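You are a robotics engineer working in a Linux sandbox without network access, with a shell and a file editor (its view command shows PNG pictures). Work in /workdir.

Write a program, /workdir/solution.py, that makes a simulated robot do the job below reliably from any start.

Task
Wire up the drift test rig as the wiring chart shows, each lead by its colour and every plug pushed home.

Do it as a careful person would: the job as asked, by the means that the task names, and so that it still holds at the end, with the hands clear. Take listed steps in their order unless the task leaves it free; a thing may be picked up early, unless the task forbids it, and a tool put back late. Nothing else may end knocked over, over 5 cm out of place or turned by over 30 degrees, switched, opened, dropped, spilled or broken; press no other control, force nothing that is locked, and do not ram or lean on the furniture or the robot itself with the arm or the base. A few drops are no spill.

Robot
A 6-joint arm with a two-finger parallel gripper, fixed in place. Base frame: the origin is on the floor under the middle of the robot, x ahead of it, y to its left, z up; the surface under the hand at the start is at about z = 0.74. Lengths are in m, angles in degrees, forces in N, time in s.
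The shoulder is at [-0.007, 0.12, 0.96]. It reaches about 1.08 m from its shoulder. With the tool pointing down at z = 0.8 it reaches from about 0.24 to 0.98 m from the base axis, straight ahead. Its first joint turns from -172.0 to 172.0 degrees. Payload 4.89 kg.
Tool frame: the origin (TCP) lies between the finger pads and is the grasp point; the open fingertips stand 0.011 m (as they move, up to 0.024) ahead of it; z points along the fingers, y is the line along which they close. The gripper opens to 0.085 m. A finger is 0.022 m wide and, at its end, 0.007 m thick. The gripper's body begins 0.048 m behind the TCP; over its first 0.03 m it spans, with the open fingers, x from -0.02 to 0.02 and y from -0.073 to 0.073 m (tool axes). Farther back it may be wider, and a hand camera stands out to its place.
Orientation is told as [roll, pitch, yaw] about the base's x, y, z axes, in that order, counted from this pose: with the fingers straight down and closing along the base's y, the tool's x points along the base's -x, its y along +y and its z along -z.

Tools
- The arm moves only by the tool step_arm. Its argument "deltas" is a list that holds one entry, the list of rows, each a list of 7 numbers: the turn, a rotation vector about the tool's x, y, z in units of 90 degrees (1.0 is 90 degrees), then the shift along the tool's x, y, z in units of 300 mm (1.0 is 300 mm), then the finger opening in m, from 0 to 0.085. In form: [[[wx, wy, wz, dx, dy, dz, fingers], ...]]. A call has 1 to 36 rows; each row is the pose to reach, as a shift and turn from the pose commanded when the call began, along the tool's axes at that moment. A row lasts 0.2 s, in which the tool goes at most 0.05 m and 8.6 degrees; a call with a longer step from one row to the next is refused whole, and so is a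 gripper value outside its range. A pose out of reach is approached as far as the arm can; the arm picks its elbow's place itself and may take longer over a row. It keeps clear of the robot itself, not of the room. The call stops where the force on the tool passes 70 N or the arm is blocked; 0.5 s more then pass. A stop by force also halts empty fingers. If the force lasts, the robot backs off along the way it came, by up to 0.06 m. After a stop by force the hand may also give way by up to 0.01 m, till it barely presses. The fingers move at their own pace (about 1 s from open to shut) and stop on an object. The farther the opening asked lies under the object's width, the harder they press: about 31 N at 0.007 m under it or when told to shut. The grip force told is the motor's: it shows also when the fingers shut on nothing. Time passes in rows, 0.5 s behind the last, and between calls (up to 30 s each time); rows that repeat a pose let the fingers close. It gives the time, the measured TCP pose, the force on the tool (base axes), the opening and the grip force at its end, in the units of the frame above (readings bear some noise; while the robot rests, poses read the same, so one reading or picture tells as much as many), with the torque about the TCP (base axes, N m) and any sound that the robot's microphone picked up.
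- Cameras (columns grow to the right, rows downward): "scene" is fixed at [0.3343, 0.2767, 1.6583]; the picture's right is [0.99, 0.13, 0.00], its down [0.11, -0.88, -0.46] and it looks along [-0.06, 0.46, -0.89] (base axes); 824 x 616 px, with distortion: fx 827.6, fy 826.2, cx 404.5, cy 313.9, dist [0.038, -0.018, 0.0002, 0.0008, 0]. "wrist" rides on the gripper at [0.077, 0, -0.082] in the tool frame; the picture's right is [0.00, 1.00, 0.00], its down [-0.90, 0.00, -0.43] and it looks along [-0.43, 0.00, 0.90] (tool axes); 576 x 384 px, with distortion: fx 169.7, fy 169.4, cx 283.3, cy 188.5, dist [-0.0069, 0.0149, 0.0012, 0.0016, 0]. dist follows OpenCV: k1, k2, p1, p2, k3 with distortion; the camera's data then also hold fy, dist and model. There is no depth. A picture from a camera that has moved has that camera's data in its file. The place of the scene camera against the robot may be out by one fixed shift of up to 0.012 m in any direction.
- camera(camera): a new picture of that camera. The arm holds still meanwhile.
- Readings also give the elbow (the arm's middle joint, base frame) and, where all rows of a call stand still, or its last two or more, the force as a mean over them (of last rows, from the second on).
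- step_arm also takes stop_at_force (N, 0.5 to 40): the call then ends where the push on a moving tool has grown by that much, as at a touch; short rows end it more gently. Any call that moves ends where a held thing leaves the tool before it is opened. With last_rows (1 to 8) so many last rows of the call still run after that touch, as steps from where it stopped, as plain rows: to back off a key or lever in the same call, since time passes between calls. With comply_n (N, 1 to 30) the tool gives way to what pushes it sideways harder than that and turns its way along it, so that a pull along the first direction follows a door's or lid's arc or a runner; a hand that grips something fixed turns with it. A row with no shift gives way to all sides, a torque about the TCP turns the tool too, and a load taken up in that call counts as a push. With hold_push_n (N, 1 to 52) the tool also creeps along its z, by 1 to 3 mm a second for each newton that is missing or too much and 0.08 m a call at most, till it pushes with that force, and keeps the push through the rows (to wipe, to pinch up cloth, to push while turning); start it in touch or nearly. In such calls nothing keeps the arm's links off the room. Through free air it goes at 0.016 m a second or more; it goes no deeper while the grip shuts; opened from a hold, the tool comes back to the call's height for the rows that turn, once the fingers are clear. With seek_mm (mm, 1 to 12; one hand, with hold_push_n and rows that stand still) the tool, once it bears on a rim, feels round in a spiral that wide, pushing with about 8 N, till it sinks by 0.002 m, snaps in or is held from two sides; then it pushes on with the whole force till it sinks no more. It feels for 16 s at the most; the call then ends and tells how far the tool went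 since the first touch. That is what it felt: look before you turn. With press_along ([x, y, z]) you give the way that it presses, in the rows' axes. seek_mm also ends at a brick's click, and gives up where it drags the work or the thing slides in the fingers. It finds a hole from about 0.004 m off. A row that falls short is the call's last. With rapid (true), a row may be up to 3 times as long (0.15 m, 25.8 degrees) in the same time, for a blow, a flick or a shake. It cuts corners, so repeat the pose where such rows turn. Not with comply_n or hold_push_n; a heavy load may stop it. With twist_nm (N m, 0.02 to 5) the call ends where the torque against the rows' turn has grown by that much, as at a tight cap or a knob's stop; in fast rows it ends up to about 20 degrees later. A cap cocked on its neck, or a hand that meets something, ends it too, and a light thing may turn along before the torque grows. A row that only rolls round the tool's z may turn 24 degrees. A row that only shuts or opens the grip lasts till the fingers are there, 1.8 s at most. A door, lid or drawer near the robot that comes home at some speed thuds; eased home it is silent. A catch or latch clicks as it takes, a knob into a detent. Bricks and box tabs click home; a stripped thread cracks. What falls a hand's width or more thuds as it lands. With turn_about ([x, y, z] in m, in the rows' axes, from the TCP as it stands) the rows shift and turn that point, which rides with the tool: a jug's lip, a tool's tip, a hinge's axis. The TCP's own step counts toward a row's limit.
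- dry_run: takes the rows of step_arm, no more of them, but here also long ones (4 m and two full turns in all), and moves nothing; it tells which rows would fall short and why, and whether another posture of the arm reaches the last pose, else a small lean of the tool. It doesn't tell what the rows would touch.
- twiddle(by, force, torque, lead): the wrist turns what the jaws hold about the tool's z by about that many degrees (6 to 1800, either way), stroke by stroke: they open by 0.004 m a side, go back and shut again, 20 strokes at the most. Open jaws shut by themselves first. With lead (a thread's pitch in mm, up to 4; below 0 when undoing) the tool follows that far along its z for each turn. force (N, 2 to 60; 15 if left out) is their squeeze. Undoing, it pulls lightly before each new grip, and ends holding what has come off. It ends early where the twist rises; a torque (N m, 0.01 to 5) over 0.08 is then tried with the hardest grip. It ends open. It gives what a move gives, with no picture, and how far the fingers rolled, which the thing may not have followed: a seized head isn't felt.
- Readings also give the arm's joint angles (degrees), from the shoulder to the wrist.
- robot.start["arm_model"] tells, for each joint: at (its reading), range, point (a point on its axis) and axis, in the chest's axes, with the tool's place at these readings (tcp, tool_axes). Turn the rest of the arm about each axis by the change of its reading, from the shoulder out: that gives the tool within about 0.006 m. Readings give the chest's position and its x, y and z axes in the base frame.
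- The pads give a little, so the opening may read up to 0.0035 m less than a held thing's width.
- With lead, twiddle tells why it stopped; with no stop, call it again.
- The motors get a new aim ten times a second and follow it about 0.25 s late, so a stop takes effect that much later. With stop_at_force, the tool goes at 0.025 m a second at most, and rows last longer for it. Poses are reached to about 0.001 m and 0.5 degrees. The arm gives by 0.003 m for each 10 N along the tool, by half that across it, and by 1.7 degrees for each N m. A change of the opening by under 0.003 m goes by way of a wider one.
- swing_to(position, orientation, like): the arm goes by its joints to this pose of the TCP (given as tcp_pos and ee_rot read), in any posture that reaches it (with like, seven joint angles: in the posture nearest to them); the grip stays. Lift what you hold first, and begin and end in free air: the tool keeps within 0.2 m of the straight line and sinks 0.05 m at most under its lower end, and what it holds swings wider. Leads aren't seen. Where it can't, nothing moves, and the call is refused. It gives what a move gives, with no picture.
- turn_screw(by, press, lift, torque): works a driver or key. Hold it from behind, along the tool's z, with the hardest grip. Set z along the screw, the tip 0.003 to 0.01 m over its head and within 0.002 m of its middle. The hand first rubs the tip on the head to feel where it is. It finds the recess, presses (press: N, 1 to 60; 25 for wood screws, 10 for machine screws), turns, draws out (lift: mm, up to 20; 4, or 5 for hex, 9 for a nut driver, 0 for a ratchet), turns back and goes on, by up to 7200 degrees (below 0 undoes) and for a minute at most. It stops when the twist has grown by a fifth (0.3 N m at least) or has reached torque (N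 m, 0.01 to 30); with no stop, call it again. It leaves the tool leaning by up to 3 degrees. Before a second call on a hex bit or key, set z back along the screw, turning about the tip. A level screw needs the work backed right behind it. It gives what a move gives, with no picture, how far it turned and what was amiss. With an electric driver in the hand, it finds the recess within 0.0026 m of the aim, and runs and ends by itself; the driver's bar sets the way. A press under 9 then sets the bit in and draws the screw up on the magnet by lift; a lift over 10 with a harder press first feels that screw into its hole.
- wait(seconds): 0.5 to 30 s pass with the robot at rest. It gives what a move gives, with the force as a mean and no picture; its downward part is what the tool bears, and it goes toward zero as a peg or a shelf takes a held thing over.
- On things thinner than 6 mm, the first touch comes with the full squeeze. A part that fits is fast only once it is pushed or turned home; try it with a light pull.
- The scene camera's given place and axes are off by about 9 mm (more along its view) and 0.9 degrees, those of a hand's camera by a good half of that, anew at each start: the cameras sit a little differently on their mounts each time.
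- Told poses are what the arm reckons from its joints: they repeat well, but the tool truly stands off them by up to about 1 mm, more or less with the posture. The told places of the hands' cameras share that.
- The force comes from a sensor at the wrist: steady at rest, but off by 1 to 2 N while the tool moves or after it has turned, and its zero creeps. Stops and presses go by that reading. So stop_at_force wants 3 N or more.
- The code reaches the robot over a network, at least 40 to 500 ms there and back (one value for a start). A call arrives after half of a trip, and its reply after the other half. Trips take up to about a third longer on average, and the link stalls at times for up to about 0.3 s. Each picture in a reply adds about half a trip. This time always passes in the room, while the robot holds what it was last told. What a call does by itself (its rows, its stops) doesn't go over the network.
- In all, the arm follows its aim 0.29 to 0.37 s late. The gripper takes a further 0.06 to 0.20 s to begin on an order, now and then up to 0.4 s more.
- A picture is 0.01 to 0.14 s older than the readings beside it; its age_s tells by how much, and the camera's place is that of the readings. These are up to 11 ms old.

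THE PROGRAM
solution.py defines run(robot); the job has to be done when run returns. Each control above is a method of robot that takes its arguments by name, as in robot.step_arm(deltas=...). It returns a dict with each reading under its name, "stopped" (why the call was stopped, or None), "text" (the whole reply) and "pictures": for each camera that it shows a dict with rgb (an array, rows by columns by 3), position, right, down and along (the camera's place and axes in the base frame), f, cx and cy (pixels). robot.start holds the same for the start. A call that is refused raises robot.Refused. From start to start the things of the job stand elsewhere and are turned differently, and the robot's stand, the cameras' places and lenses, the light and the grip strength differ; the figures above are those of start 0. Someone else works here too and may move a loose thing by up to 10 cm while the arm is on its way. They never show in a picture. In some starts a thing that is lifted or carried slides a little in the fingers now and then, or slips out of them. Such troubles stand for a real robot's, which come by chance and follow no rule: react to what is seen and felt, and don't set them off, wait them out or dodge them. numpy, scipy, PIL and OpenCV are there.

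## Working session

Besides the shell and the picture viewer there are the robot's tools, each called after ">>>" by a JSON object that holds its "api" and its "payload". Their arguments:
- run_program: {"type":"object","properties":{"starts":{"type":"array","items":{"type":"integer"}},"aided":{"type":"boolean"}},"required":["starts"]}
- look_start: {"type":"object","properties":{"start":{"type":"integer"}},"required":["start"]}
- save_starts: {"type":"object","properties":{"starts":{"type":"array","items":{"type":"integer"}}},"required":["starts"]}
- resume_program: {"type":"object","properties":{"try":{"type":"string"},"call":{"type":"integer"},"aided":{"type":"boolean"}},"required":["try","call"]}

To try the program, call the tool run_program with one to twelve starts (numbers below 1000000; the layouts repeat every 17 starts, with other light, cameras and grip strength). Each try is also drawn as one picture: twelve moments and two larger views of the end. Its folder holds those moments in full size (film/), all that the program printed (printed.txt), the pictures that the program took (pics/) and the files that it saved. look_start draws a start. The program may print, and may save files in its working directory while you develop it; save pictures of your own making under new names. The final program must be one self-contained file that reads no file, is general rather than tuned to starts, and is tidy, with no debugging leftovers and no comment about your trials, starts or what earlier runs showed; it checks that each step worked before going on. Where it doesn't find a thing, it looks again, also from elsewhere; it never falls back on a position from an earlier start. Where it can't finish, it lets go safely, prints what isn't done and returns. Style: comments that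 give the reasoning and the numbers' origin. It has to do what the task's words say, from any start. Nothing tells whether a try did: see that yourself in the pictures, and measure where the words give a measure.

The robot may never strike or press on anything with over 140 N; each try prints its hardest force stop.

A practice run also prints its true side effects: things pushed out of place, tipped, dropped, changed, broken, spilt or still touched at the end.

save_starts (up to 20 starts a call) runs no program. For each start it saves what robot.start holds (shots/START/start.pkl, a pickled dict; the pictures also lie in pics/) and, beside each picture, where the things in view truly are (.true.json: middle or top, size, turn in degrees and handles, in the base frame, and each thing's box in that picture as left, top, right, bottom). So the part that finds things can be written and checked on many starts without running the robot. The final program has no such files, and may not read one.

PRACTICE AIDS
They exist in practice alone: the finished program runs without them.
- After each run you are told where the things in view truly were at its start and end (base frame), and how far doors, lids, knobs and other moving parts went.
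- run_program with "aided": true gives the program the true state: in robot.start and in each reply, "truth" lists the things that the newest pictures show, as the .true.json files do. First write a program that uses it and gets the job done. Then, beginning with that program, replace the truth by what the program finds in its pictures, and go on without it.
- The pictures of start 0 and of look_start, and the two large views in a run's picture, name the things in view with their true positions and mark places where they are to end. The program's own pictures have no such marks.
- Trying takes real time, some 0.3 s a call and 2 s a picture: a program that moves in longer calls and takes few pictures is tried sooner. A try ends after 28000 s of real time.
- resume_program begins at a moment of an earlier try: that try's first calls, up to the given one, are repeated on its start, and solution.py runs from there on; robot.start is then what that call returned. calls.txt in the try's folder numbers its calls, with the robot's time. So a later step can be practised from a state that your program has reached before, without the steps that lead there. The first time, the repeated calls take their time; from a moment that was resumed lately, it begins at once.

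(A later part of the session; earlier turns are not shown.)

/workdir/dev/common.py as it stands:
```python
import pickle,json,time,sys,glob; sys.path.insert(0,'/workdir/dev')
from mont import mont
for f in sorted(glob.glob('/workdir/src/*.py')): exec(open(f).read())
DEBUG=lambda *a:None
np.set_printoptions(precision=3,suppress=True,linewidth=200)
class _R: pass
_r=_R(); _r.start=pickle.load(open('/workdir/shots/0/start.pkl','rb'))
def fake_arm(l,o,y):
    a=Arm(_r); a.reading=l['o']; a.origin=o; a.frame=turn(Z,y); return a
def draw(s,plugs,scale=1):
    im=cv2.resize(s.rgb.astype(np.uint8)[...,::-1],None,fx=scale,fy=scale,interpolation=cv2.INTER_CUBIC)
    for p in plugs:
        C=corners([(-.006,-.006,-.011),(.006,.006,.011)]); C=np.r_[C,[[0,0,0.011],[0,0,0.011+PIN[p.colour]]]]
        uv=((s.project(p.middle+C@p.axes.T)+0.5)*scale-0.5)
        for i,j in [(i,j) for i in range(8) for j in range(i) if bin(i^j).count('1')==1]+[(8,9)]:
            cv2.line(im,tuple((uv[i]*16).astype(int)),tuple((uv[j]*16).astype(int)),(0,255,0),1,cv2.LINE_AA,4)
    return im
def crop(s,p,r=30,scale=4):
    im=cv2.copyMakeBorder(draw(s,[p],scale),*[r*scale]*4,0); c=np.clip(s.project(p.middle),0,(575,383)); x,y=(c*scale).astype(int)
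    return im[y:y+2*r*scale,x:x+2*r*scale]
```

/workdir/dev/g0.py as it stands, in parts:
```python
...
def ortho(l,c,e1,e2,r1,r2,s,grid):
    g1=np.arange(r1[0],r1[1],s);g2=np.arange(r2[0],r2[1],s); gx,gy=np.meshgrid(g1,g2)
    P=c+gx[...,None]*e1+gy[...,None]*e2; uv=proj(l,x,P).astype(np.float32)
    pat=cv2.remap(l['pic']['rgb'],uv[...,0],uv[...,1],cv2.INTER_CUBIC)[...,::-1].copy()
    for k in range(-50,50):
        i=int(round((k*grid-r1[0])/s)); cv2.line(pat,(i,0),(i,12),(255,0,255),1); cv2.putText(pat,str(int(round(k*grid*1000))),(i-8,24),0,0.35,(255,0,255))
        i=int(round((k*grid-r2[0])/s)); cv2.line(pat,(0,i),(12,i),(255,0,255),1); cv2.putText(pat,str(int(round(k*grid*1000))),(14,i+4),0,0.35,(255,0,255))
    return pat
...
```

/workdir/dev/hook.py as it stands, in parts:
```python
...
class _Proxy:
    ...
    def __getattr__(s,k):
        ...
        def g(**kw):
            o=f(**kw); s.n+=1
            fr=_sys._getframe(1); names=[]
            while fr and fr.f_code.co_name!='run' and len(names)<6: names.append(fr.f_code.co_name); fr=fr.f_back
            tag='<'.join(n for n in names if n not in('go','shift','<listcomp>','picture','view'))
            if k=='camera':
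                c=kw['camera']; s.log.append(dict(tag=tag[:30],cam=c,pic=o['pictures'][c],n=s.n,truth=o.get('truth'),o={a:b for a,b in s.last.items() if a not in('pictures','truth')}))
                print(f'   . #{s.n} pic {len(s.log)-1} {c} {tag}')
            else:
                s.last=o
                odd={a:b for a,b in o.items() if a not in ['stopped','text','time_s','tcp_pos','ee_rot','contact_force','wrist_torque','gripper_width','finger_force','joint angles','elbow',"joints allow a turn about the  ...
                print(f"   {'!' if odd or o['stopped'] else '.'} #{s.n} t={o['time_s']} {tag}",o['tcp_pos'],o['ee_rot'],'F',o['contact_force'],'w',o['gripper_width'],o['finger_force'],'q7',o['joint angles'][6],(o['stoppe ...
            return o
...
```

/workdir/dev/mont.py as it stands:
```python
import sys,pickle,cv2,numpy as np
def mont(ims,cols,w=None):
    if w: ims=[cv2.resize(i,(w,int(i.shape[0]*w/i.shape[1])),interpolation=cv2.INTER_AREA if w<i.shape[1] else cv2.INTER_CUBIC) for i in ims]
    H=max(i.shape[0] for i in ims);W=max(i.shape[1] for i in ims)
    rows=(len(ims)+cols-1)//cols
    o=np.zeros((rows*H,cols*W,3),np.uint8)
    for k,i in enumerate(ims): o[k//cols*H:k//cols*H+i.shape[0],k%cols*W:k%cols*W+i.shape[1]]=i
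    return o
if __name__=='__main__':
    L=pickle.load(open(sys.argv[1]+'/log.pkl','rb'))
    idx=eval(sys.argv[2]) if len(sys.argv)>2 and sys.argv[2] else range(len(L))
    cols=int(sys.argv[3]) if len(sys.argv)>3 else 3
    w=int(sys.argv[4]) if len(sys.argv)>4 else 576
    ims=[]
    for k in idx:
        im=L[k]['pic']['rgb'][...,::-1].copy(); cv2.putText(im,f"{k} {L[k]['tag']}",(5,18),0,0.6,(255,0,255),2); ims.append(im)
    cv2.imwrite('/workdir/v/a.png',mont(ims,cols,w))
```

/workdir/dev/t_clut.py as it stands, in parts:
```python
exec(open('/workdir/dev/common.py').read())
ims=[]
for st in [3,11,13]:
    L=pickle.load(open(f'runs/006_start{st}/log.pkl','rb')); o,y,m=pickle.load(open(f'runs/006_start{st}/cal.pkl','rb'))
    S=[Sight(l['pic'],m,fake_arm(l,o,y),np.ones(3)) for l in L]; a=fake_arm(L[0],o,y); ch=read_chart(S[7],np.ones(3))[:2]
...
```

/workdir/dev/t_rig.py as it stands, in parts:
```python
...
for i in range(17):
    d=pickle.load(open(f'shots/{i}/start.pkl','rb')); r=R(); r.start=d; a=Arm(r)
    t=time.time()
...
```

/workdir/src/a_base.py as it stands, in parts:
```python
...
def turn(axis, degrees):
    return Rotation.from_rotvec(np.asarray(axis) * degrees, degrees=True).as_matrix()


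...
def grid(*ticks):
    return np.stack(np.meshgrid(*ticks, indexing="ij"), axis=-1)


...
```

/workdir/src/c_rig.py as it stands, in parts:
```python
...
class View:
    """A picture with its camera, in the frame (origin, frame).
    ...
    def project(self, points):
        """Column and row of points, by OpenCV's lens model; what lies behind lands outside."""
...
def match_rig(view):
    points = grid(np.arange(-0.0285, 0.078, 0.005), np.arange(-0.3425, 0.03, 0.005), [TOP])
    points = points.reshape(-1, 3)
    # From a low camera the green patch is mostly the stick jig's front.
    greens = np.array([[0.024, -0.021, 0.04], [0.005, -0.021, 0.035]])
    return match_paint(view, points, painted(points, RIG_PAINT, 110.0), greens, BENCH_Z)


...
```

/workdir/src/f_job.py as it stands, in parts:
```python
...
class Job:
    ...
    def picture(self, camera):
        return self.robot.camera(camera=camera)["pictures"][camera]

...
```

>>> {"api": "run_program", "payload": {"starts": [0], "aided": true}}

```text
start 0: the program ran to its end; ended at 551 s after 298 calls; force stops 0; side effects: none; picture: runs/007_start0/film.png
truly, at the start (base frame, m): red lead middle [0.238, 0.657, 0.744]; red plug middle [0.282, 0.717, 0.747], turned -56.0 degrees; red plug middle [0.314, 0.672, 0.746], turned -61.0 degrees; yellow lead middle [0.391, 0.519, 0.743]; yellow plug middle [0.433, 0.581, 0.746], turned -52.0 degrees; yellow plug middle [0.461, 0.545, 0.746], turned -52.0 degrees; blue lead middle [0.217, 0.703, 0.745]; blue plug middle [0.227, 0.779, 0.746], turned -24.0 degrees; blue plug middle [0.267, 0.756, 0.746], turned -24.0 degrees; black lead middle [0.288, 0.577, 0.743]; black plug middle [0.333, 0.634, 0.746], turned -57.0 degrees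; black plug middle [0.358, 0.596, 0.746], turned -57.0 degrees; blue mailer left front ear middle [0.541, 0.337, 0.741], turned to -0.0 degrees (shut 90.0, open 0.0); blue mailer left inner wall middle [0.535, 0.463, 0.741], turned to -0.0 degrees (shut 90.0, open 0.0); blue mailer left wall top middle [0.562, 0.436, 0.741], turned to -0.0 degrees (shut 90.0, open 0.0); blue mailer left outer wall middle [0.59, 0.409, 0.741], turned to -0.0 degrees (shut 90.0, open 0.0)
truly, at the end (base frame, m): red lead middle [0.353, 0.824, 0.85]; red plug middle [0.368, 0.771, 0.796], turned 137.0 degrees; red plug middle [0.306, 0.832, 0.796], turned 135.0 degrees; yellow lead middle [0.331, 0.765, 0.801]; yellow plug middle [0.393, 0.745, 0.796], turned 146.0 degrees; yellow plug middle [0.319, 0.75, 0.746], turned -64.0 degrees; blue lead middle [0.319, 0.792, 0.781]; blue plug middle [0.254, 0.778, 0.752], turned -46.0 degrees; blue plug middle [0.265, 0.763, 0.75], turned -71.0 degrees; black lead middle [0.487, 0.657, 0.862]; black plug middle [0.525, 0.614, 0.798], turned 136.0 degrees; black plug middle [0.444, 0.694, 0.798], turned 135.0 degrees; wiring chart middle [0.534, 0.906, 0.873], turned -43.0 degrees; door lever middle [-0.13, 0.75, 1.021], turned to -0.0 degrees (shut 0.0, open 40.0); blue mailer left inner wall middle [0.535, 0.463, 0.741], turned to -0.0 degrees (shut 90.0, open 0.0)
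truly, parts that move: blue mailer left front ear turns from 90 (shut) to 0 (open) degrees: -0 at the start, -0 to -0 on the way, -0 at the end; blue mailer left inner wall turns from 90 (shut) to 0 (open) degrees: -0 at the start, -0 to -0 on the way, -0 at the end; blue mailer left wall top turns from 90 (shut) to 0 (open) degrees: -0 at the start, -0 to -0 on the way, -0 at the end; blue mailer left outer wall turns from 90 (shut) to 0 (open) degrees: -0 at the start, -0 to -0 on the way, -0 at the end; blue mailer left back ear turns from 90 (shut) to 0 (open) degrees: 0 at the start, 0 to 0 on the way, 0 at the end; blue mailer left lid wing turns from 90 (shut) to 0 (open) degrees: 0 at the start, 0 to 0 on the way, 0 at the end; door lever turns from 0 (shut) to 40 (open) degrees: -0 at the start, -0 to -0 on the way, -0 at the end
```

```bash
cd /workdir && grep -v '^   \.' runs/007_start0/out.txt | cut -c1-260 | head -150
```

```text
  > cal [0.3058 0.8324 0.7393] 45.075606315246574 [8, 8, 8, 6, 5] [-0.0006 -0.0015  0.0007  0.0055  0.0017 -0.0019]
chart: red joins stick jig X and logger 1
chart: yellow joins stick jig Y and logger 2
chart: blue joins logger 3 and trigger jig OUT
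chart: black joins logger 5 V and power supply 5 V
  > plugs [red 0.75 [-101.5  -64.7    5.7] d[ 0.98 -0.18 -0.06] f[ 0.04 -0.12  0.99]; red 0.72 [-110.7 -118.6    5.5] d[ 0.96 -0.27  0.04] f[0.27 0.96 0.01]] 
  > grips [cost 1.4 slant 40 op 0.024 att [170.   0.  47.]; cost 0.4 slant 40 op 0.024 att [164.   0.  50.]] 
  > plugs [yellow 0.72 [ -97.5 -313.2    5.8] d[ 0.99 -0.13  0.01] f[-0.04 -0.33 -0.94]; yellow 0.69 [ -92.  -267.5    5.9] d[ 0.99 -0.12  0.02] f[0.02 0.32 0.95]] 
  > grips [cost 0.8 slant 40 op 0.024 att [168.   0.  50.]; cost 0.4 slant 40 op 0.024 att [173.   0.  50.]] 
  > plugs [blue 0.77 [-96.3  17.3   5.1] d[0.93 0.37 0.01] f[ 0.08 -0.24  0.97]; blue 0.74 [-84.5 -27.8   5.6] d[0.93 0.37 0.02] f[-0.04  0.15 -0.99]; blue 0.32 [-132.6 -394.2    9. ] d[-0.98 -0.07  0.17] f[ 0.12 -0.92  0.37]; blue 0.21 [ -30.7 -425.6   76.4] 
  > grips [cost 1.5 slant 55 op 0.024 att [-163.   -0.   35.]; cost 1.2 slant 48 op 0.024 att [-153.   -0.   42.]] 
  > plugs [black 0.81 [-122.  -159.4    4.2] d[ 0.98 -0.2  -0.03] f[0.21 0.98 0.04]; black 0.78 [-131.3 -204.4    4.4] d[ 0.98 -0.21 -0.01] f[-0.21 -0.98 -0.04]; black 0.00 [ 11.7 -61.9  40.7] d[ 0.99  0.06 -0.13] f[ 0.08 -0.99  0.13]; black 0.00 [ 23.6 -62.3 
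  > grips [cost 0.4 slant 40 op 0.024 att [168.   0.  50.]; cost 0.4 slant 40 op 0.024 att [168.   0.  50.]] 
  > buried [('red', 0); ('yellow', 0); ('blue', 0); ('black', 0)] 
  > plugs [red 0.72 [-110.1 -117.8    6.3] d[ 0.96 -0.27  0.02] f[-0.26 -0.96 -0.08]] 
  > grips [cost 2.2 slant 40 op 0.024 att [165.   0.  50.]] 
  > held Held(colour='red', tip=array([0.0122, 0.    , 0.0446]), slant=np.float64(40.10039607268176)) true-belief [0.7 0.1 0.7] tilt 90
  > hover [-0.0003 -0.0002  0.0034] [ 0.6363 -0.0716  0.2   ] true-belief [-1.2 -0.2 -1.1] tilt 1
  > press [ 0.0009 -0.     -0.0026] [1.4876 2.0486 3.6   ] true-belief [-0.9 -0.2 -1.2] tilt 0
   ! #42 t=77.8 press<push_home<seat<plug_in [0.2922, 0.8187, 0.8146] [0.5, -41.2, 44.8] F [0.0, 1.3, 15.7] w 0.012 30.4 q7 19.0  {'heard': 'snap'}
  > press [ 0.0009  0.0003 -0.0123] [ 0.9205  0.918  15.7   ] true-belief [-0.6 -0.5 -0.5] tilt 1
  > press [ 0.001   0.0003 -0.0122] [-0.5653  0.2836 20.3   ] true-belief [-0.5 -0.5 -0.5] tilt 1
the red plug has snapped into stick jig X
  > seating 0.584186234050211 [-0.0012 -0.0006  0.0026 15.    ] 
  > gap 0 0.002599999999999999 
the red plug is not seen home in stick jig X
  > plugs [red 0.72 [-40.6 -36.6  34.9] d[-0.81  0.24 -0.53] f[ 0.14 -0.81 -0.58]; red 0.69 [-0.7 -0.3 58.8] d[ 0.06  0.01 -1.  ] f[ 0.06 -1.   -0.01]; red 0.15 [12.3 -4.9 99.2] d[ 0.99  0.03 -0.15] f[0.05 0.85 0.53]] 
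  > grips [cost 5.2 slant 40 op 0.024 att [-14.  13.  18.]; cost 5.3 slant 40 op 0.024 att [-12.  -4. -43.]] 
  > plugs [red 0.72 [-41.  -36.2  33.6] d[-0.78  0.23 -0.59] f[-0.03  0.92  0.4 ]] 
  > grips [cost 6.6 slant 40 op 0.024 att [-8. 12. 13.]] 
  > held Held(colour='red', tip=array([0.0127, 0.    , 0.0461]), slant=np.float64(39.99951338772478)) true-belief [ 1.  -0.1 -1. ] tilt 54
  > hover [-0.0002 -0.0005  0.0031] [ 0.9191 -0.0719  0.3   ] true-belief [1.2 0.8 0.1] tilt 2
  > press [-0.0007 -0.0879 -0.0037] [-0.1416 -0.1412  2.2   ] true-belief [ 1.1  0.5 -0. ] tilt 1
   ! #70 t=128.0 press<push_home<seat<plug_in [0.3533, 0.7558, 0.8154] [-0.1, -40.4, 45.4] F [-1.6, -2.9, 13.3] w 0.012 30.8 q7 13.3  {'heard': 'snap'}
  > press [-0.0004 -0.0876 -0.0132] [-3.1832 -0.915  13.3   ] true-belief [1.  0.3 0.4] tilt 1
  > press [-0.0003 -0.0875 -0.0133] [-4.668  -0.8424 18.6   ] true-belief [1.1 0.1 0.6] tilt 0
the red plug has snapped into logger 1
  > seating 0.6295240226820207 [-0.0012  0.0006  0.0026 75.    ] 
  > gap 2 0.002599999999999999 
the red plug is not seen home in logger 1
  > plugs [red 0.68 [-0.9 -0.2 59.1] d[ 0.04  0.01 -1.  ] f[0.01 1.   0.01]; red 0.67 [ -0.2 -86.8  58.7] d[-0.04 -0.   -1.  ] f[-0.99  0.11  0.04]] 
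  > grips [cost 4.2 slant 40 op 0.024 att [-16.  -4. -42.]; cost 0.8 slant 32 op 0.024 att [ 98.   2. -32.]] 
  > plugs [red 0.73 [ -0.1 -85.7  57.6] d[-0.02  0.04 -1.  ] f[ 0.04 -1.   -0.04]] 
  > grips [cost 0.4 slant 40 op 0.024 att [-13.   2. -39.]] 
trying again: the red plug is turned otherwise than it seemed
  > plugs [red 0.75 [-0.9 -0.5 59.9] d[ 0.    0.01 -1.  ] f[1.   0.06 0.  ]; red 0.59 [ -0.7 -87.4  59.2] d[-0.  0. -1.] f[ 0.13 -0.99 -0.  ]; red 0.00 [48.4 90.   6.5] d[-0.35 -0.43  0.83] f[-0.81  0.58 -0.04]] 
  > grips [cost 1.4 slant 40 op 0.024 att [-27.   1. -40.]; cost 0.0 slant 40 op 0.024 att [  7.   0. -40.]] 
  > plugs [yellow 0.72 [ -97.  -313.3    5.9] d[ 0.99 -0.14 -0.  ] f[ 0.13  0.95 -0.28]; yellow 0.69 [ -91.8 -267.4    6.3] d[ 0.99 -0.13  0.02] f[0.02 0.31 0.95]] 
  > grips [cost 0.8 slant 40 op 0.024 att [167.   0.  50.]; cost 0.4 slant 40 op 0.024 att [173.   0.  50.]] 
  > plugs [blue 0.64 [-71.9  -2.7  15.2] d[-0.85  0.23 -0.47] f[-0.5  -0.62  0.6 ]; blue 0.62 [-74.5 -21.6  13.1] d[-0.82  0.56 -0.14] f[-0.36 -0.31  0.88]; blue 0.24 [   1.7 -385.8  107.6] d[-0.7   0.37  0.61] f[-0.19  0.73 -0.66]; blue 0.21 [ -30.5 -426.6   
  > grips [cost 4.3 slant 48 op 0.018 att [-34. -22.   9.]; cost 7.4 slant 48 op 0.018 att [-30.  27.  33.]] 
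  > plugs [black 0.80 [-122.  -159.3    5.3] d[ 0.98 -0.2  -0.02] f[ 0.2   0.98 -0.02]; black 0.76 [-131.2 -204.4    5.7] d[ 0.97 -0.21  0.07] f[ 0.13  0.3  -0.94]; black 0.53 [-35.6 -41.5  34.7] d[-0.76  0.61 -0.22] f[-0.31 -0.04  0.95]; black 0.50 [-56.9 -21
  > grips [cost 0.4 slant 40 op 0.024 att [168.   0.  50.]; cost 0.4 slant 40 op 0.024 att [168.   0.  54.]] 
  > buried [('red', 0); ('yellow', 0); ('blue', 0); ('black', 0)] 
  > plugs [yellow 0.65 [ -91.1 -266.7    6.2] d[ 0.99 -0.12  0.02] f[-0.01  0.07  1.  ]] 
  > grips [cost 3.2 slant 40 op 0.024 att [173.   0.  50.]] 
  > held Held(colour='yellow', tip=array([ 0.0123, -0.    ,  0.0449]), slant=np.float64(40.099820467692346)) true-belief [ 1.5 -0.5  0.7] tilt 90
  > hover [0.0002 0.     0.0037] [ 0.1407 -0.5659 -0.3   ] true-belief [-0.5 -0.5 -1.5] tilt 1
  > press [ 0.001  -0.1226 -0.0024] [-0.3544 -0.6359  3.1   ] true-belief [-0.5 -0.1 -1.4] tilt 0
   ! #112 t=210.6 press<push_home<seat<plug_in [0.3793, 0.7321, 0.8153] [0.1, -40.9, 44.5] F [-1.2, -1.2, 16.9] w 0.012 30.6 q7 11.7  {'heard': 'snap'}
  > press [ 0.001 -0.123 -0.012] [-1.6971  0.0022 16.9   ] true-belief [-1.  -0.4 -1.8] tilt 0
the yellow plug has snapped into logger 2
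  > seating 0.5901648680441908 [-0.0012  0.0006  0.0023 75.    ] 
  > gap 3 0.002299999999999999 
the yellow plug is not seen home in logger 2
  > plugs [yellow 0.65 [-30.4 -80.7  25.2] d[-0.29 -0.22 -0.93] f[ 0.95 -0.21 -0.24]; yellow 0.61 [  -0.6 -123.    58.3] d[ 0.02 -0.01 -1.  ] f[-0.2  -0.98  0.  ]] 
  > grips [cost 5.7 slant 40 op 0.018 att [  6. -12. -22.]; cost 1.2 slant 32 op 0.024 att [ 94.  -1. -31.]] 
  > plugs [yellow 0.71 [  -0.4 -122.1   58.4] d[ 0.02 -0.01 -1.  ] f[-0.    1.   -0.01]] 
  > grips [cost 1.7 slant 25 op 0.024 att [-105.   -4.  -25.]] 
trying again: the yellow plug is turned otherwise than it seemed
  > plugs [red 0.75 [-0.9 -0.2 59.4] d[ 0.01  0.02 -1.  ] f[1.   0.03 0.01]; red 0.60 [ -0.5 -87.1  58.3] d[ 0.03  0.   -1.  ] f[ 1.   -0.04  0.03]; red 0.33 [47.3 87.2  8.6] d[-0.29 -0.38  0.88] f[-0.82  0.57 -0.03]] 
  > grips [cost 1.4 slant 40 op 0.024 att [-29.   1. -40.]; cost 2.0 slant 25 op 0.024 att [ 88.  -7. -25.]] 
  > plugs [yellow 0.68 [-30.6 -81.   25.1] d[-0.26 -0.23 -0.94] f[ 0.12  0.96 -0.27]; yellow 0.50 [   0.5 -122.8   56.7] d[ 0.03 -0.01 -1.  ] f[ 0.05  1.   -0.  ]] 
  > grips [cost 2.2 slant 40 op 0.024 att [  9. -17. -23.]] 
  > plugs [blue 0.64 [-72.1  -2.6  15.4] d[-0.86  0.22 -0.45] f[-0.48 -0.61  0.63]; blue 0.62 [-74.8 -21.2  13.1] d[-0.81  0.56 -0.14] f[ 0.35  0.28 -0.89]; blue 0.33 [-132.5 -395.7    5.1] d[-0.99 -0.09  0.15] f[-0.08 -0.5  -0.86]; blue 0.23 [ -34.3 -418.4   
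  > grips [cost 3.9 slant 55 op 0.018 att [-33. -24.   3.]; cost 8.1 slant 48 op 0.018 att [-31.  25.  33.]] 
  > plugs [black 0.80 [-122.1 -159.     5.2] d[ 0.98 -0.2  -0.02] f[ 0.2   0.98 -0.02]; black 0.78 [-131.7 -204.     4.9] d[ 0.98 -0.21 -0.02] f[0.02 0.02 1.  ]; black 0.48 [-37.4 -62.1  24.8] d[ 0.57 -0.71  0.41] f[-0.82 -0.47  0.32]; black 0.47 [-53.4 -15.3 
  > grips [cost 0.4 slant 40 op 0.024 att [168.   0.  50.]; cost 0.4 slant 40 op 0.024 att [168.   0.  50.]] 
  > buried [('red', 0); ('yellow', 0); ('blue', 5); ('black', 0)] 
  > plugs [black 0.84 [-120.9 -158.7    5.1] d[ 0.98 -0.2   0.01] f[-0.01 -0.    1.  ]] 
  > grips [cost 0.4 slant 40 op 0.024 att [168.   0.  50.]] 
  > held Held(colour='black', tip=array([0.0092, 0.    , 0.042 ]), slant=np.float64(39.70102843451286)) true-belief [ 1.1 -0.4  0.7] tilt 90
  > hover [0.0005 0.0002 0.0032] [-0.7777  0.0717 -0.3   ] true-belief [-1.   0.2 -0.8] tilt 1
  > press [ 0.0008 -0.3089 -0.0021] [0.5659 0.1407 5.6   ] true-belief [-0.5 -0.4 -0.4] tilt 0
   ! #153 t=295.0 press<push_home<seat<plug_in [0.5108, 0.6001, 0.8153] [0.3, -40.5, 45.3] F [-1.7, -1.6, 16.9] w 0.012 30.5 q7 -2.5  {'heard': 'snap'}
  > press [ 0.0006 -0.3088 -0.0078] [-2.3334  0.0738 16.9   ] true-belief [-0.8  0.3 -0.7] tilt 0
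the black plug has snapped into power supply 5 V
  > seating 0.8398591413170379 [-0.0006  0.0006  0.0005 75.    ] 
  > gap 7 0.0004999999999999996 
  > plugs [black 0.79 [ -30.4 -266.5   19.2] d[-0.26 -0.23 -0.94] f[ 0.05 -0.97  0.22]; black 0.48 [-47.9 -71.6  30. ] d[-0.94 -0.26 -0.2 ] f[ 0.26 -0.22 -0.94]; black 0.00 [  70.  -285.3   24.5] d[ 0.99  0.02 -0.11] f[0.1  0.3  0.95]] 
  > grips [cost 2.3 slant 32 op 0.024 att [  3. -13. -16.]] 
  > plugs [black 0.81 [ -30.2 -266.5   18.8] d[-0.21 -0.24 -0.95] f[ 0.98 -0.04 -0.21]] 
  > grips [cost 2.4 slant 40 op 0.024 att [-15. -12. -32.]] 
  > held Held(colour='black', tip=array([0.0074, 0.    , 0.0431]), slant=np.float64(39.79859334907631)) true-belief [-0.   0.4  2.2] tilt 14
  > hover [ 0.     -0.0006  0.003 ] [ 0.8474 -0.8496  0.4   ] true-belief [-0.3  0.   1.5] tilt 2
  > press [ 0.0001 -0.1949 -0.0033] [0.4258 1.1308 2.4   ] true-belief [-1.2  0.   1.8] tilt 1
   ! #179 t=332.5 press<push_home<seat<plug_in [0.4284, 0.6792, 0.8128] [-0.1, -40.2, 45.2] F [-0.8, -1.5, 12.1] w 0.012 30.8 q7 6.1  {'heard': 'snap'}
  > press [ 0.0002 -0.195  -0.0102] [-1.627  -0.4928 12.1   ] true-belief [-1.2  0.1  1.6] tilt 2
  > press [ 0.0003 -0.1949 -0.0101] [-1.7682 -0.3512 16.9   ] true-belief [-1.1  0.1  1.6] tilt 2
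the black plug has snapped into logger 5 V
  > plugs [red 0.74 [-0.8 -0.1 59.6] d[ 0.01  0.02 -1.  ] f[1.   0.03 0.01]; red 0.60 [ -0.8 -87.   59.3] d[-0.01  0.   -1.  ] f[ 0.02 -1.   -0.  ]; red 0.00 [49.2 90.5  7.2] d[-0.3  -0.41  0.86] f[-0.83  0.56 -0.03]] 
  > grips [cost 1.4 slant 40 op 0.018 att [-13.   1. -40.]; cost 1.3 slant 32 op 0.024 att [ 76.   6. -32.]] 
  > plugs [yellow 0.68 [-30.8 -80.8  25.2] d[-0.25 -0.23 -0.94] f[-0.15 -0.95  0.27]; yellow 0.49 [   0.9 -122.5   56.6] d[ 0.03  0.02 -1.  ] f[-1.    0.04 -0.03]] 
  > grips [cost 2.2 slant 40 op 0.024 att [  6. -12. -24.]] 
  > plugs [blue 0.64 [-71.7  -2.2  14.8] d[-0.85  0.23 -0.48] f[-0.52 -0.57  0.64]; blue 0.61 [-74.8 -21.   12.9] d[-0.83  0.55 -0.12] f[ 0.33  0.3  -0.89]; blue 0.33 [-132.4 -395.4    5.8] d[-0.99 -0.07  0.14] f[ 0.13 -0.89  0.44]; blue 0.21 [ -36.6 -415.9   
  > grips [cost 5.4 slant 48 op 0.018 att [-41. -22.   6.]; cost 8.3 slant 55 op 0.024 att [-36.  26.  30.]] 
  > buried [('red', 0); ('yellow', 0); ('blue', 12)] 
  > plugs [red 0.76 [  1.2 -84.4  57.1] d[ 0.17  0.21 -0.96] f[-0.61 -0.75 -0.27]] 
  > grips [cost 12.4 slant 40 op 0.018 att [141.  -6. -40.]] 
trying again: the red plug is turned otherwise than it seemed
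  > plugs [red 0.75 [-0.5 -0.2 59.3] d[ 0.    0.01 -1.  ] f[-1.    0.05 -0.  ]; red 0.59 [ -0.4 -87.2  58.5] d[ 0.01  0.   -1.  ] f[ 0.04 -1.   -0.  ]; red 0.00 [49.2 90.1  7.5] d[-0.29 -0.39  0.87] f[0.5  0.72 0.49]] 
  > grips [cost 0.8 slant 40 op 0.024 att [-18.   1. -40.]; cost 1.7 slant 32 op 0.024 att [ 77.  -0. -32.]] 
  > plugs [yellow 0.68 [-30.5 -81.   25.3] d[-0.26 -0.23 -0.94] f[-0.14 -0.95  0.27]; yellow 0.52 [   0.8 -123.1   57.2] d[ 0.02  0.01 -1.  ] f[0.07 1.   0.01]] 
  > grips [cost 2.8 slant 40 op 0.024 att [  6. -12. -23.]; cost 0.0 slant 40 op 0.024 att [ 86.  -1. -41.]] 
  > plugs [blue 0.64 [-71.8  -2.   13.5] d[-0.84  0.24 -0.49] f[-0.55 -0.35  0.76]; blue 0.62 [-74.  -21.7  12.9] d[-0.82  0.55 -0.14] f[-0.35 -0.3   0.89]; blue 0.22 [ -35.2 -418.4   83.1] d[-0.47  0.85  0.24] f[-0.19  0.17 -0.97]; blue 0.20 [ -30.5 -428.4   
  > grips [cost 6.5 slant 48 op 0.018 att [-41. -21.   5.]; cost 7.0 slant 48 op 0.018 att [-30.  26.  33.]] 
  > buried [('red', 0); ('yellow', 0); ('blue', 12)] 
  > plugs [yellow 0.73 [  -0.1 -121.4   58.4] d[ 0.01 -0.   -1.  ] f[-0.33 -0.95 -0.  ]] 
  > grips [cost 2.4 slant 25 op 0.024 att [146.  -0. -25.]] 
   ! #214 t=399.6 pick<plug_in<work [0.4135, 0.7524, 0.8343] [-0.7, -24.7, -168.2] F [-0.9, -1.8, 3.6] w 0.0272 0.2 q7 -143.4 stopped in row 5: the force on the tool changed by as much as was aske 
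trying again: the fingers met something beside the yellow plug
   ! #216 t=403.0 let_go<work [0.4337, 0.7538, 0.8756] [-0.4, -24.2, -168.9] F [-0.1, -0.4, -0.5] w 0.0241 0.1 q7 -143.5  {'out of reach, approached as far as the arm can': 'row 4 (row 4: joint 3 at its end (1 is at the shoulder); short by 0.013 m and 0.0 degr
  > plugs [red 0.76 [-0.1 -0.  58.9] d[ 0.    0.01 -1.  ] f[-0.01 -1.   -0.01]; red 0.59 [  0.  -87.1  58.8] d[ 0.01  0.   -1.  ] f[ 0.08 -1.    0.  ]; red 0.00 [49.7 90.5  6.8] d[-0.3  -0.42  0.86] f[0.47 0.72 0.51]] 
  > grips [cost 1.4 slant 40 op 0.018 att [-16.   1. -40.]; cost 2.7 slant 32 op 0.024 att [ 80.  -6. -32.]] 
  > plugs [yellow 0.68 [-36.7 -80.8  23.4] d[-0.49 -0.29 -0.82] f[ 0.56 -0.83 -0.05]; yellow 0.49 [   2.4 -123.    55.6] d[-0.    0.02 -1.  ] f[ 1.   -0.05 -0.  ]] 
  > grips [cost 0.7 slant 40 op 0.024 att [19. -2. -6.]] 
  > plugs [blue 0.63 [-71.4  -2.2  14.5] d[-0.85  0.24 -0.47] f[-0.5  -0.63  0.6 ]; blue 0.62 [-74.4 -21.1  12.7] d[-0.82  0.56 -0.14] f[-0.34 -0.28  0.9 ]; blue 0.38 [ -65.5 -395.7    7.9] d[-0.51  0.47  0.72] f[0.85 0.17 0.49]; blue 0.22 [ -32.8 -419.6   82.
  > grips [cost 4.4 slant 48 op 0.018 att [-34. -21.   9.]; cost 7.9 slant 48 op 0.018 att [-31.  25.  33.]] 
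  > buried [('red', 0); ('yellow', 0); ('blue', 12)] 
  > plugs [yellow 0.60 [-37.  -80.6  23.4] d[-0.48 -0.27 -0.83] f[ 0.4  -0.92  0.06]] 
  > grips [cost 6.2 slant 40 op 0.018 att [23. -4. -7.]] 
  > held Held(colour='yellow', tip=array([0.0128, 0.    , 0.045 ]), slant=np.float64(40.265153487862044)) true-belief [-0.3  0.  -0.4] tilt 33
  > hover [0.0004 0.0007 0.0034] [ 0.7064 -0.5666  0.    ] true-belief [ 0.8 -0.3 -0.2] tilt 1
  > press [ 0.0004 -0.035  -0.0004] [-1.9808 -0.7045  6.3   ] true-belief [ 0.4  0.1 -0.4] tilt 1
  > hover [ 0.0035 -0.0002  0.0034] [0.1427 0.9898 1.    ] true-belief [ 0.6  0.4 -0.2] tilt 1
  > press [ 0.0038 -0.036   0.0006] [-1.8396 -0.8461  7.5   ] true-belief [ 0.5  0.3 -0.4] tilt 1
  > hover [-0.0033 -0.0002  0.0032] [-0.5657  0.0007  0.5   ] true-belief [ 1.  -0.2  0. ] tilt 1
  > press [-0.0019 -0.0361 -0.0004] [1.4148 0.4224 7.6   ] true-belief [ 0.5  0.3 -0.3] tilt 1
  > hover [ 0.0059 -0.0004  0.003 ] [ 0.3542  0.4945 -0.2   ] true-belief [ 0.2 -0.1  0.2] tilt 0
  > press [ 0.006  -0.0364  0.0005] [-1.2025 -0.352   9.9   ] true-belief [ 0.4 -0.1 -0.3] tilt 1
  > hover [-0.0059 -0.0001  0.003 ] [ 0.5655 -0.1422 -0.1   ] true-belief [ 0.8 -0.2  0.2] tilt 1
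  > press [-0.0059 -0.0361  0.0006] [-1.4852 -0.2102  8.2   ] true-belief [ 1.1 -0.2 -0.4] tilt 1
  > hover [ 0.0093 -0.0002  0.0024] [-0.4245 -0.1409  0.2   ] true-belief [ 1.1 -0.3 -0.2] tilt 0
  > press [ 0.0096 -0.0363  0.0007] [-0.9918 -1.4129 10.8   ] true-belief [ 1.1 -0.2 -0.5] tilt 1
  > hover [-0.0095 -0.0004  0.0032] [ 0.1394 -1.5558  0.5   ] true-belief [ 0.1 -0.1  0. ] tilt 1
  > press [-0.0093 -0.0362  0.0006] [-0.6357  0.4958  8.8   ] true-belief [ 0.1 -0.3 -0.4] tilt 1
trying again: the pin does not find the hole of stick jig Y
  > plugs [red 0.75 [-0.4  0.  59.4] d[-0.    0.01 -1.  ] f[ 1.    0.01 -0.  ]; red 0.60 [  0.2 -87.1  58. ] d[ 0.07  0.01 -1.  ] f[-1.   -0.06 -0.07]; red 0.33 [45.5 80.8 10.9] d[-0.3  -0.43  0.85] f[0.04 0.89 0.46]] 
  > grips [cost 0.0 slant 40 op 0.024 att [  0.   1. -40.]; cost 0.4 slant 48 op 0.024 att [  4.   0. -52.]] 
  > plugs [yellow 0.62 [-50.8 -66.8   4.8] d[ 0.94 -0.33 -0.07] f[ 0.01  0.23 -0.97]; yellow 0.48 [   0.9 -122.8   56.9] d[ 0.04  0.01 -1.  ] f[ 0.   -1.   -0.01]] 
```

View /workdir/runs/007_start0/film.png

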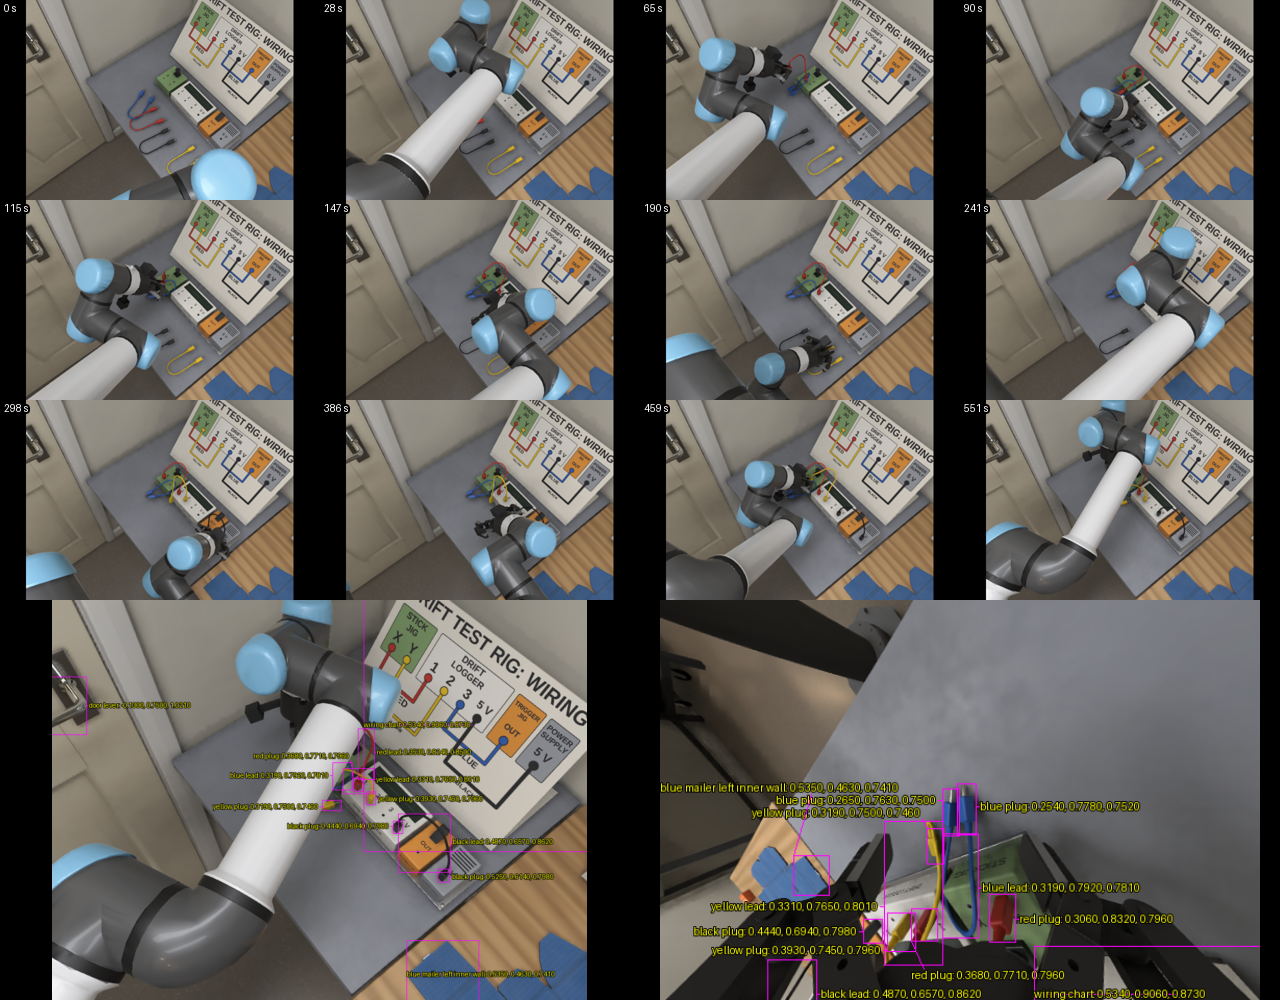

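```bash
cd /workdir && grep ' pic ' runs/007_start0/out.txt | head -40 | cut -c1-80 | awk '{printf "%s:%s | ",$4,$6} END{print ""}' | sed 's/sight<//g; s/<work//g'; cat > dev/ortho.py <<'EOF'
# ortho.py RUN "[idx]" x0 x1 y0 y1 z res cols
exec(open('/workdir/dev/common.py').read())
run_=sys.argv[1]; L=pickle.load(open(run_+'/log.pkl','rb')); o,y,m,*w=pickle.load(open(run_+'/cal.pkl','rb'))
x0,x1,y0,y1,z,res,cols=map(float,sys.argv[3:10]); ims=[]
for k in eval(sys.argv[2]):
    v=View(L[k]['pic'],m,o,turn(Z,y)); pts=grid(np.arange(x1,x0,-res),np.arange(y1,y0,-res),[z])[:,:,0]
    im=cv2.remap(L[k]['pic']['rgb'],v.project(pts).astype(np.float32),None,cv2.INTER_CUBIC)[...,::-1].copy(); cv2.putText(im,str(k),(5,18),0,0.6,(255,0,255),2); ims.append(im)
cv2.imwrite('/workdir/v/a.png',mont(ims,int(cols)))
EOF
python3 dev/ortho.py runs/007_start0 "[6,7,8,9]" -0.24 -0.05 -0.14 0.05 0.003 0.0005 4; cp v/a.png v/b.png; python3 dev/mont.py runs/007_start0 "[13,14,15,16,21,22]" 2 760
```

```text
0:picture_from<find_rig | 1:picture_from<find_rig | 2:picture_from<find_rig | 3:picture_from<find_rig | 4:picture_from<find_rig | 5:read_wiring | 6:read_wiring | 7:read_wiring | 8:look_from<look_at_bench<next_grip | 9:look_from<look_at_bench<next_grip | 10:look_from<look_at_bench<next_grip | 11:look_from<look_at_bench<next_grip | 12:look_closely | 13:look_closely | 14:look_closely | 15:DEBUG<enter<plug_in | 16:look_from<look_at_sockets<next_grip | 17:look_from<look_at_sockets<next_grip | 18:look_from<look_at_sockets<next_grip | 19:look_closely | 20:look_closely | 21:look_closely | 22:DEBUG<enter<plug_in | 23:look_from<look_at_sockets<next_grip | 24:look_from<look_at_sockets<next_grip | 25:look_from<look_at_sockets<next_grip | 26:look_closely | 27:look_closely | 28:look_closely | 29:look_from<look_at_bench<next_grip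 | 30:look_from<look_at_bench<next_grip | 31:look_from<look_at_bench<next_grip | 32:look_from<look_at_bench<next_grip | 33:look_closely | 34:look_closely | 35:look_closely | 36:DEBUG<enter<plug_in | 37:look_from<look_at_sockets<next_grip | 38:look_from<look_at_sockets<next_grip | 39:look_from<look_at_sockets<next_grip | 
```

View /workdir/v/b.png

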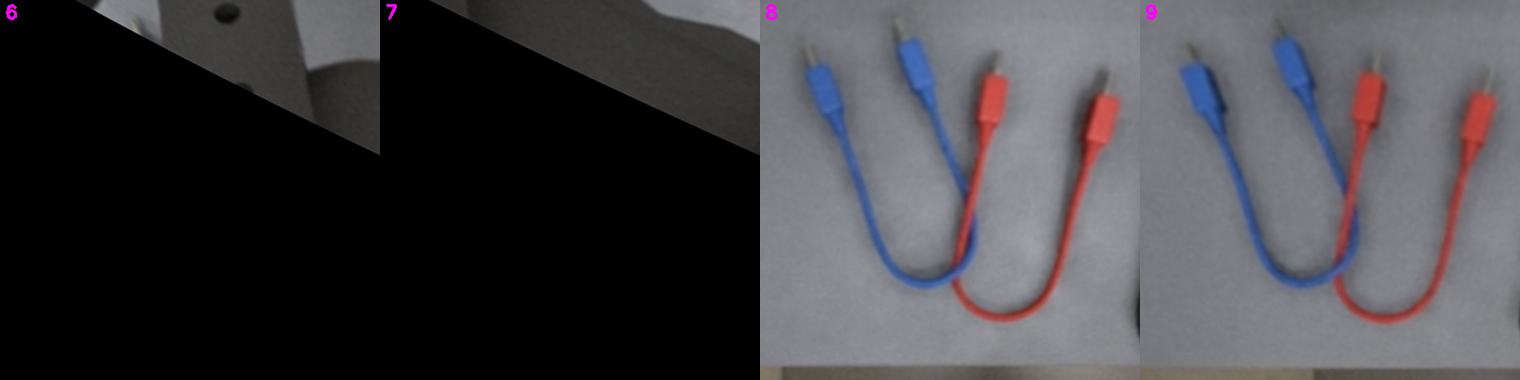

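View /workdir/v/a.png

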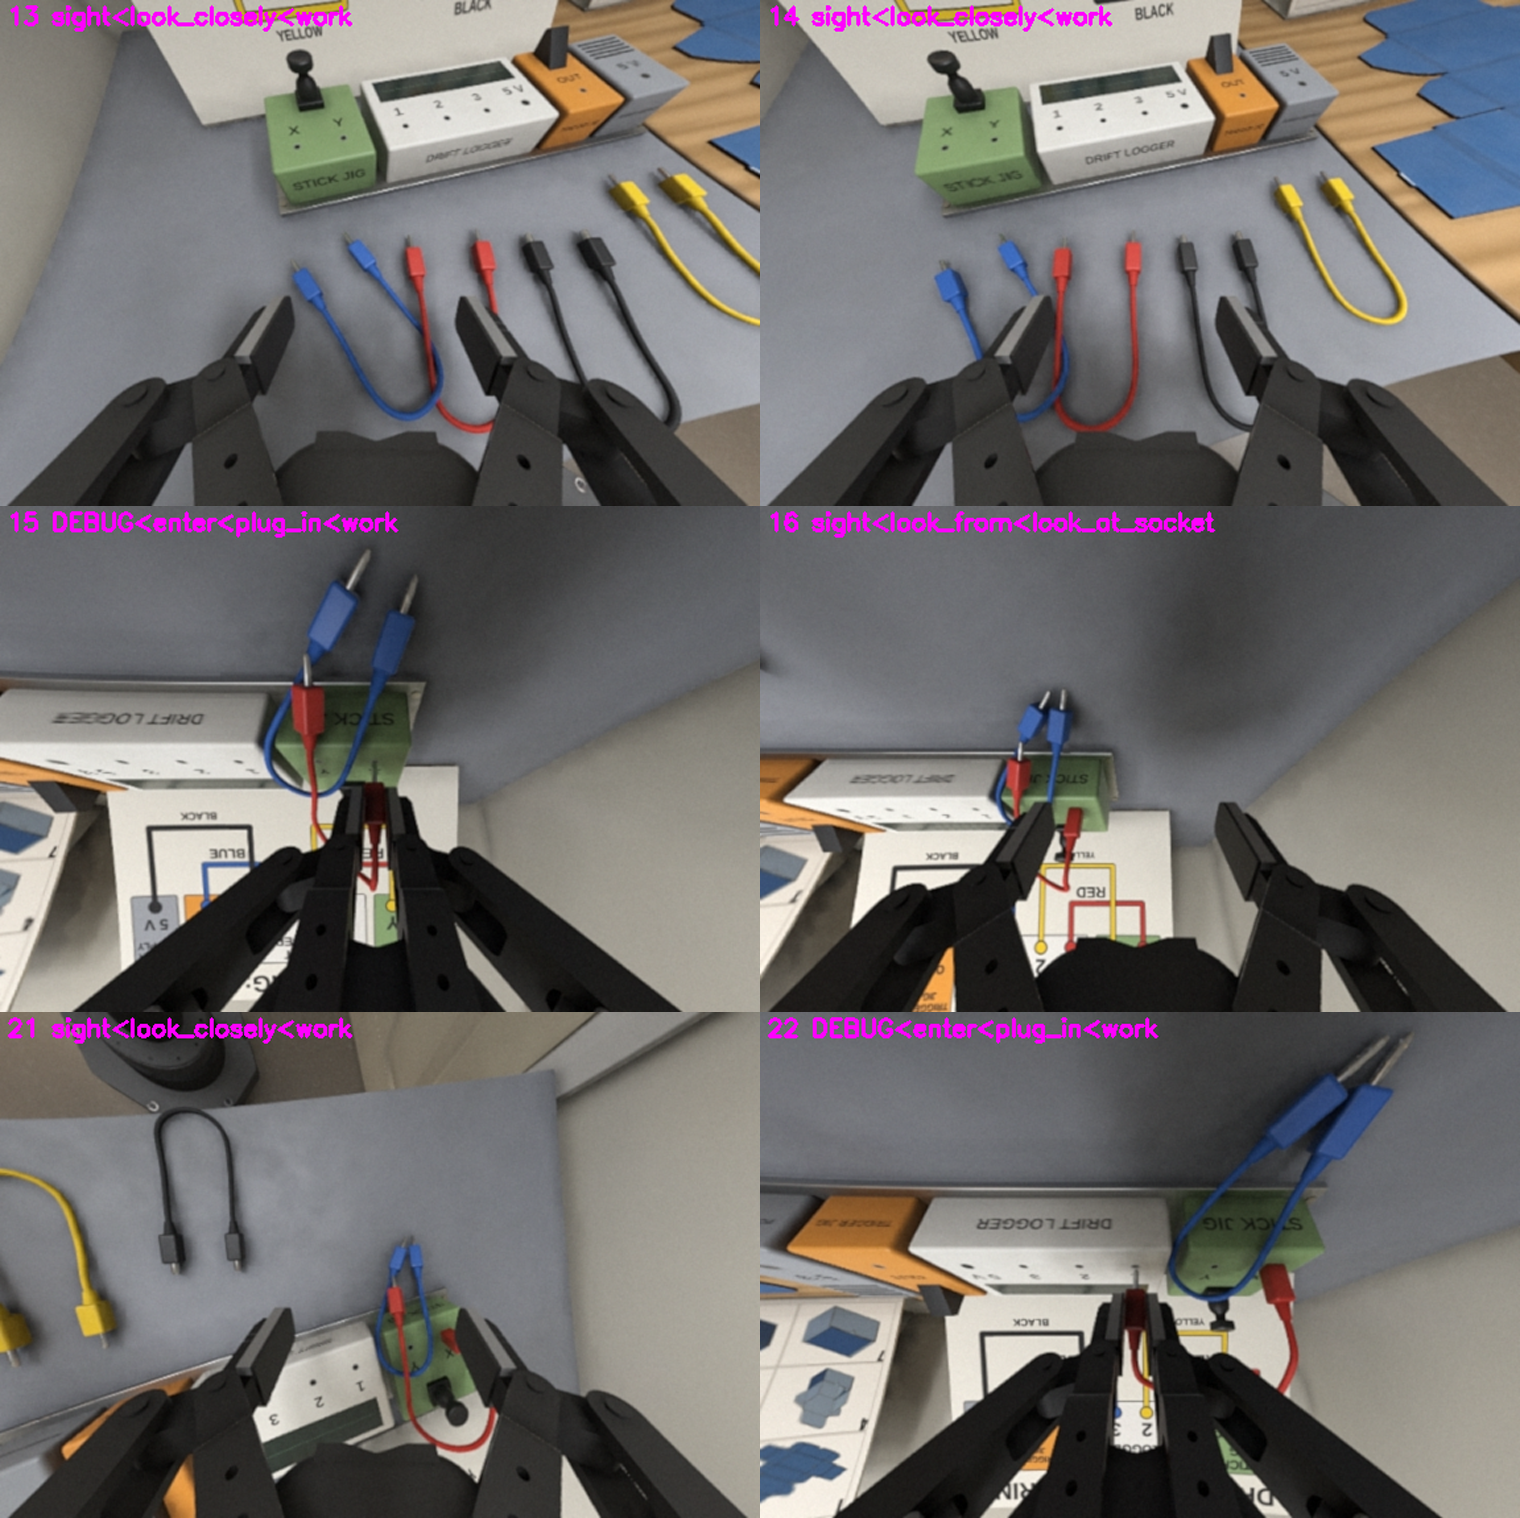

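```bash
cd /workdir && cat > dev/t_lay.py <<'EOF'
exec(open('/workdir/dev/common.py').read())
import os
ims=[]
for i in range(17):
    pts=grid(np.arange(-0.03,-0.29,-0.001),np.arange(0.1,-0.4,-0.001),[0.003])[:,:,0]
    r=[d for d in glob.glob('runs/006_start*') if int(d.split('start')[1])%17==i]
    if r:
        L=pickle.load(open(r[0]+'/log.pkl','rb')); o,y,m=pickle.load(open(r[0]+'/cal.pkl','rb')); v=View(L[2]['pic'],m,o,turn(Z,y))
    else:
        d=pickle.load(open(f'shots/{i}/start.pkl','rb')); s,o,y=match_rig(View(d['pictures']['scene'])); v=View(d['pictures']['scene'],np.zeros(6),o,turn(Z,y))
    im=cv2.remap(v.picture['rgb'],v.project(pts).astype(np.float32),None,cv2.INTER_CUBIC)[...,::-1].copy(); cv2.putText(im,str(i),(5,18),0,0.6,(255,0,255),2); ims.append(im)
cv2.imwrite('v/a.png',mont(ims,3))
EOF
python3 dev/t_lay.py
```

```text
Traceback (most recent call last):
  File "/workdir/dev/t_lay.py", line 8, in <module>
    L=pickle.load(open(r[0]+'/log.pkl','rb')); o,y,m=pickle.load(open(r[0]+'/cal.pkl','rb')); v=View(L[2]['pic'],m,o,turn(Z,y))
                                                                 ~~~~^^^^^^^^^^^^^^^^^^^^^^
FileNotFoundError: [Errno 2] No such file or directory: 'runs/006_start23/cal.pkl'
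```

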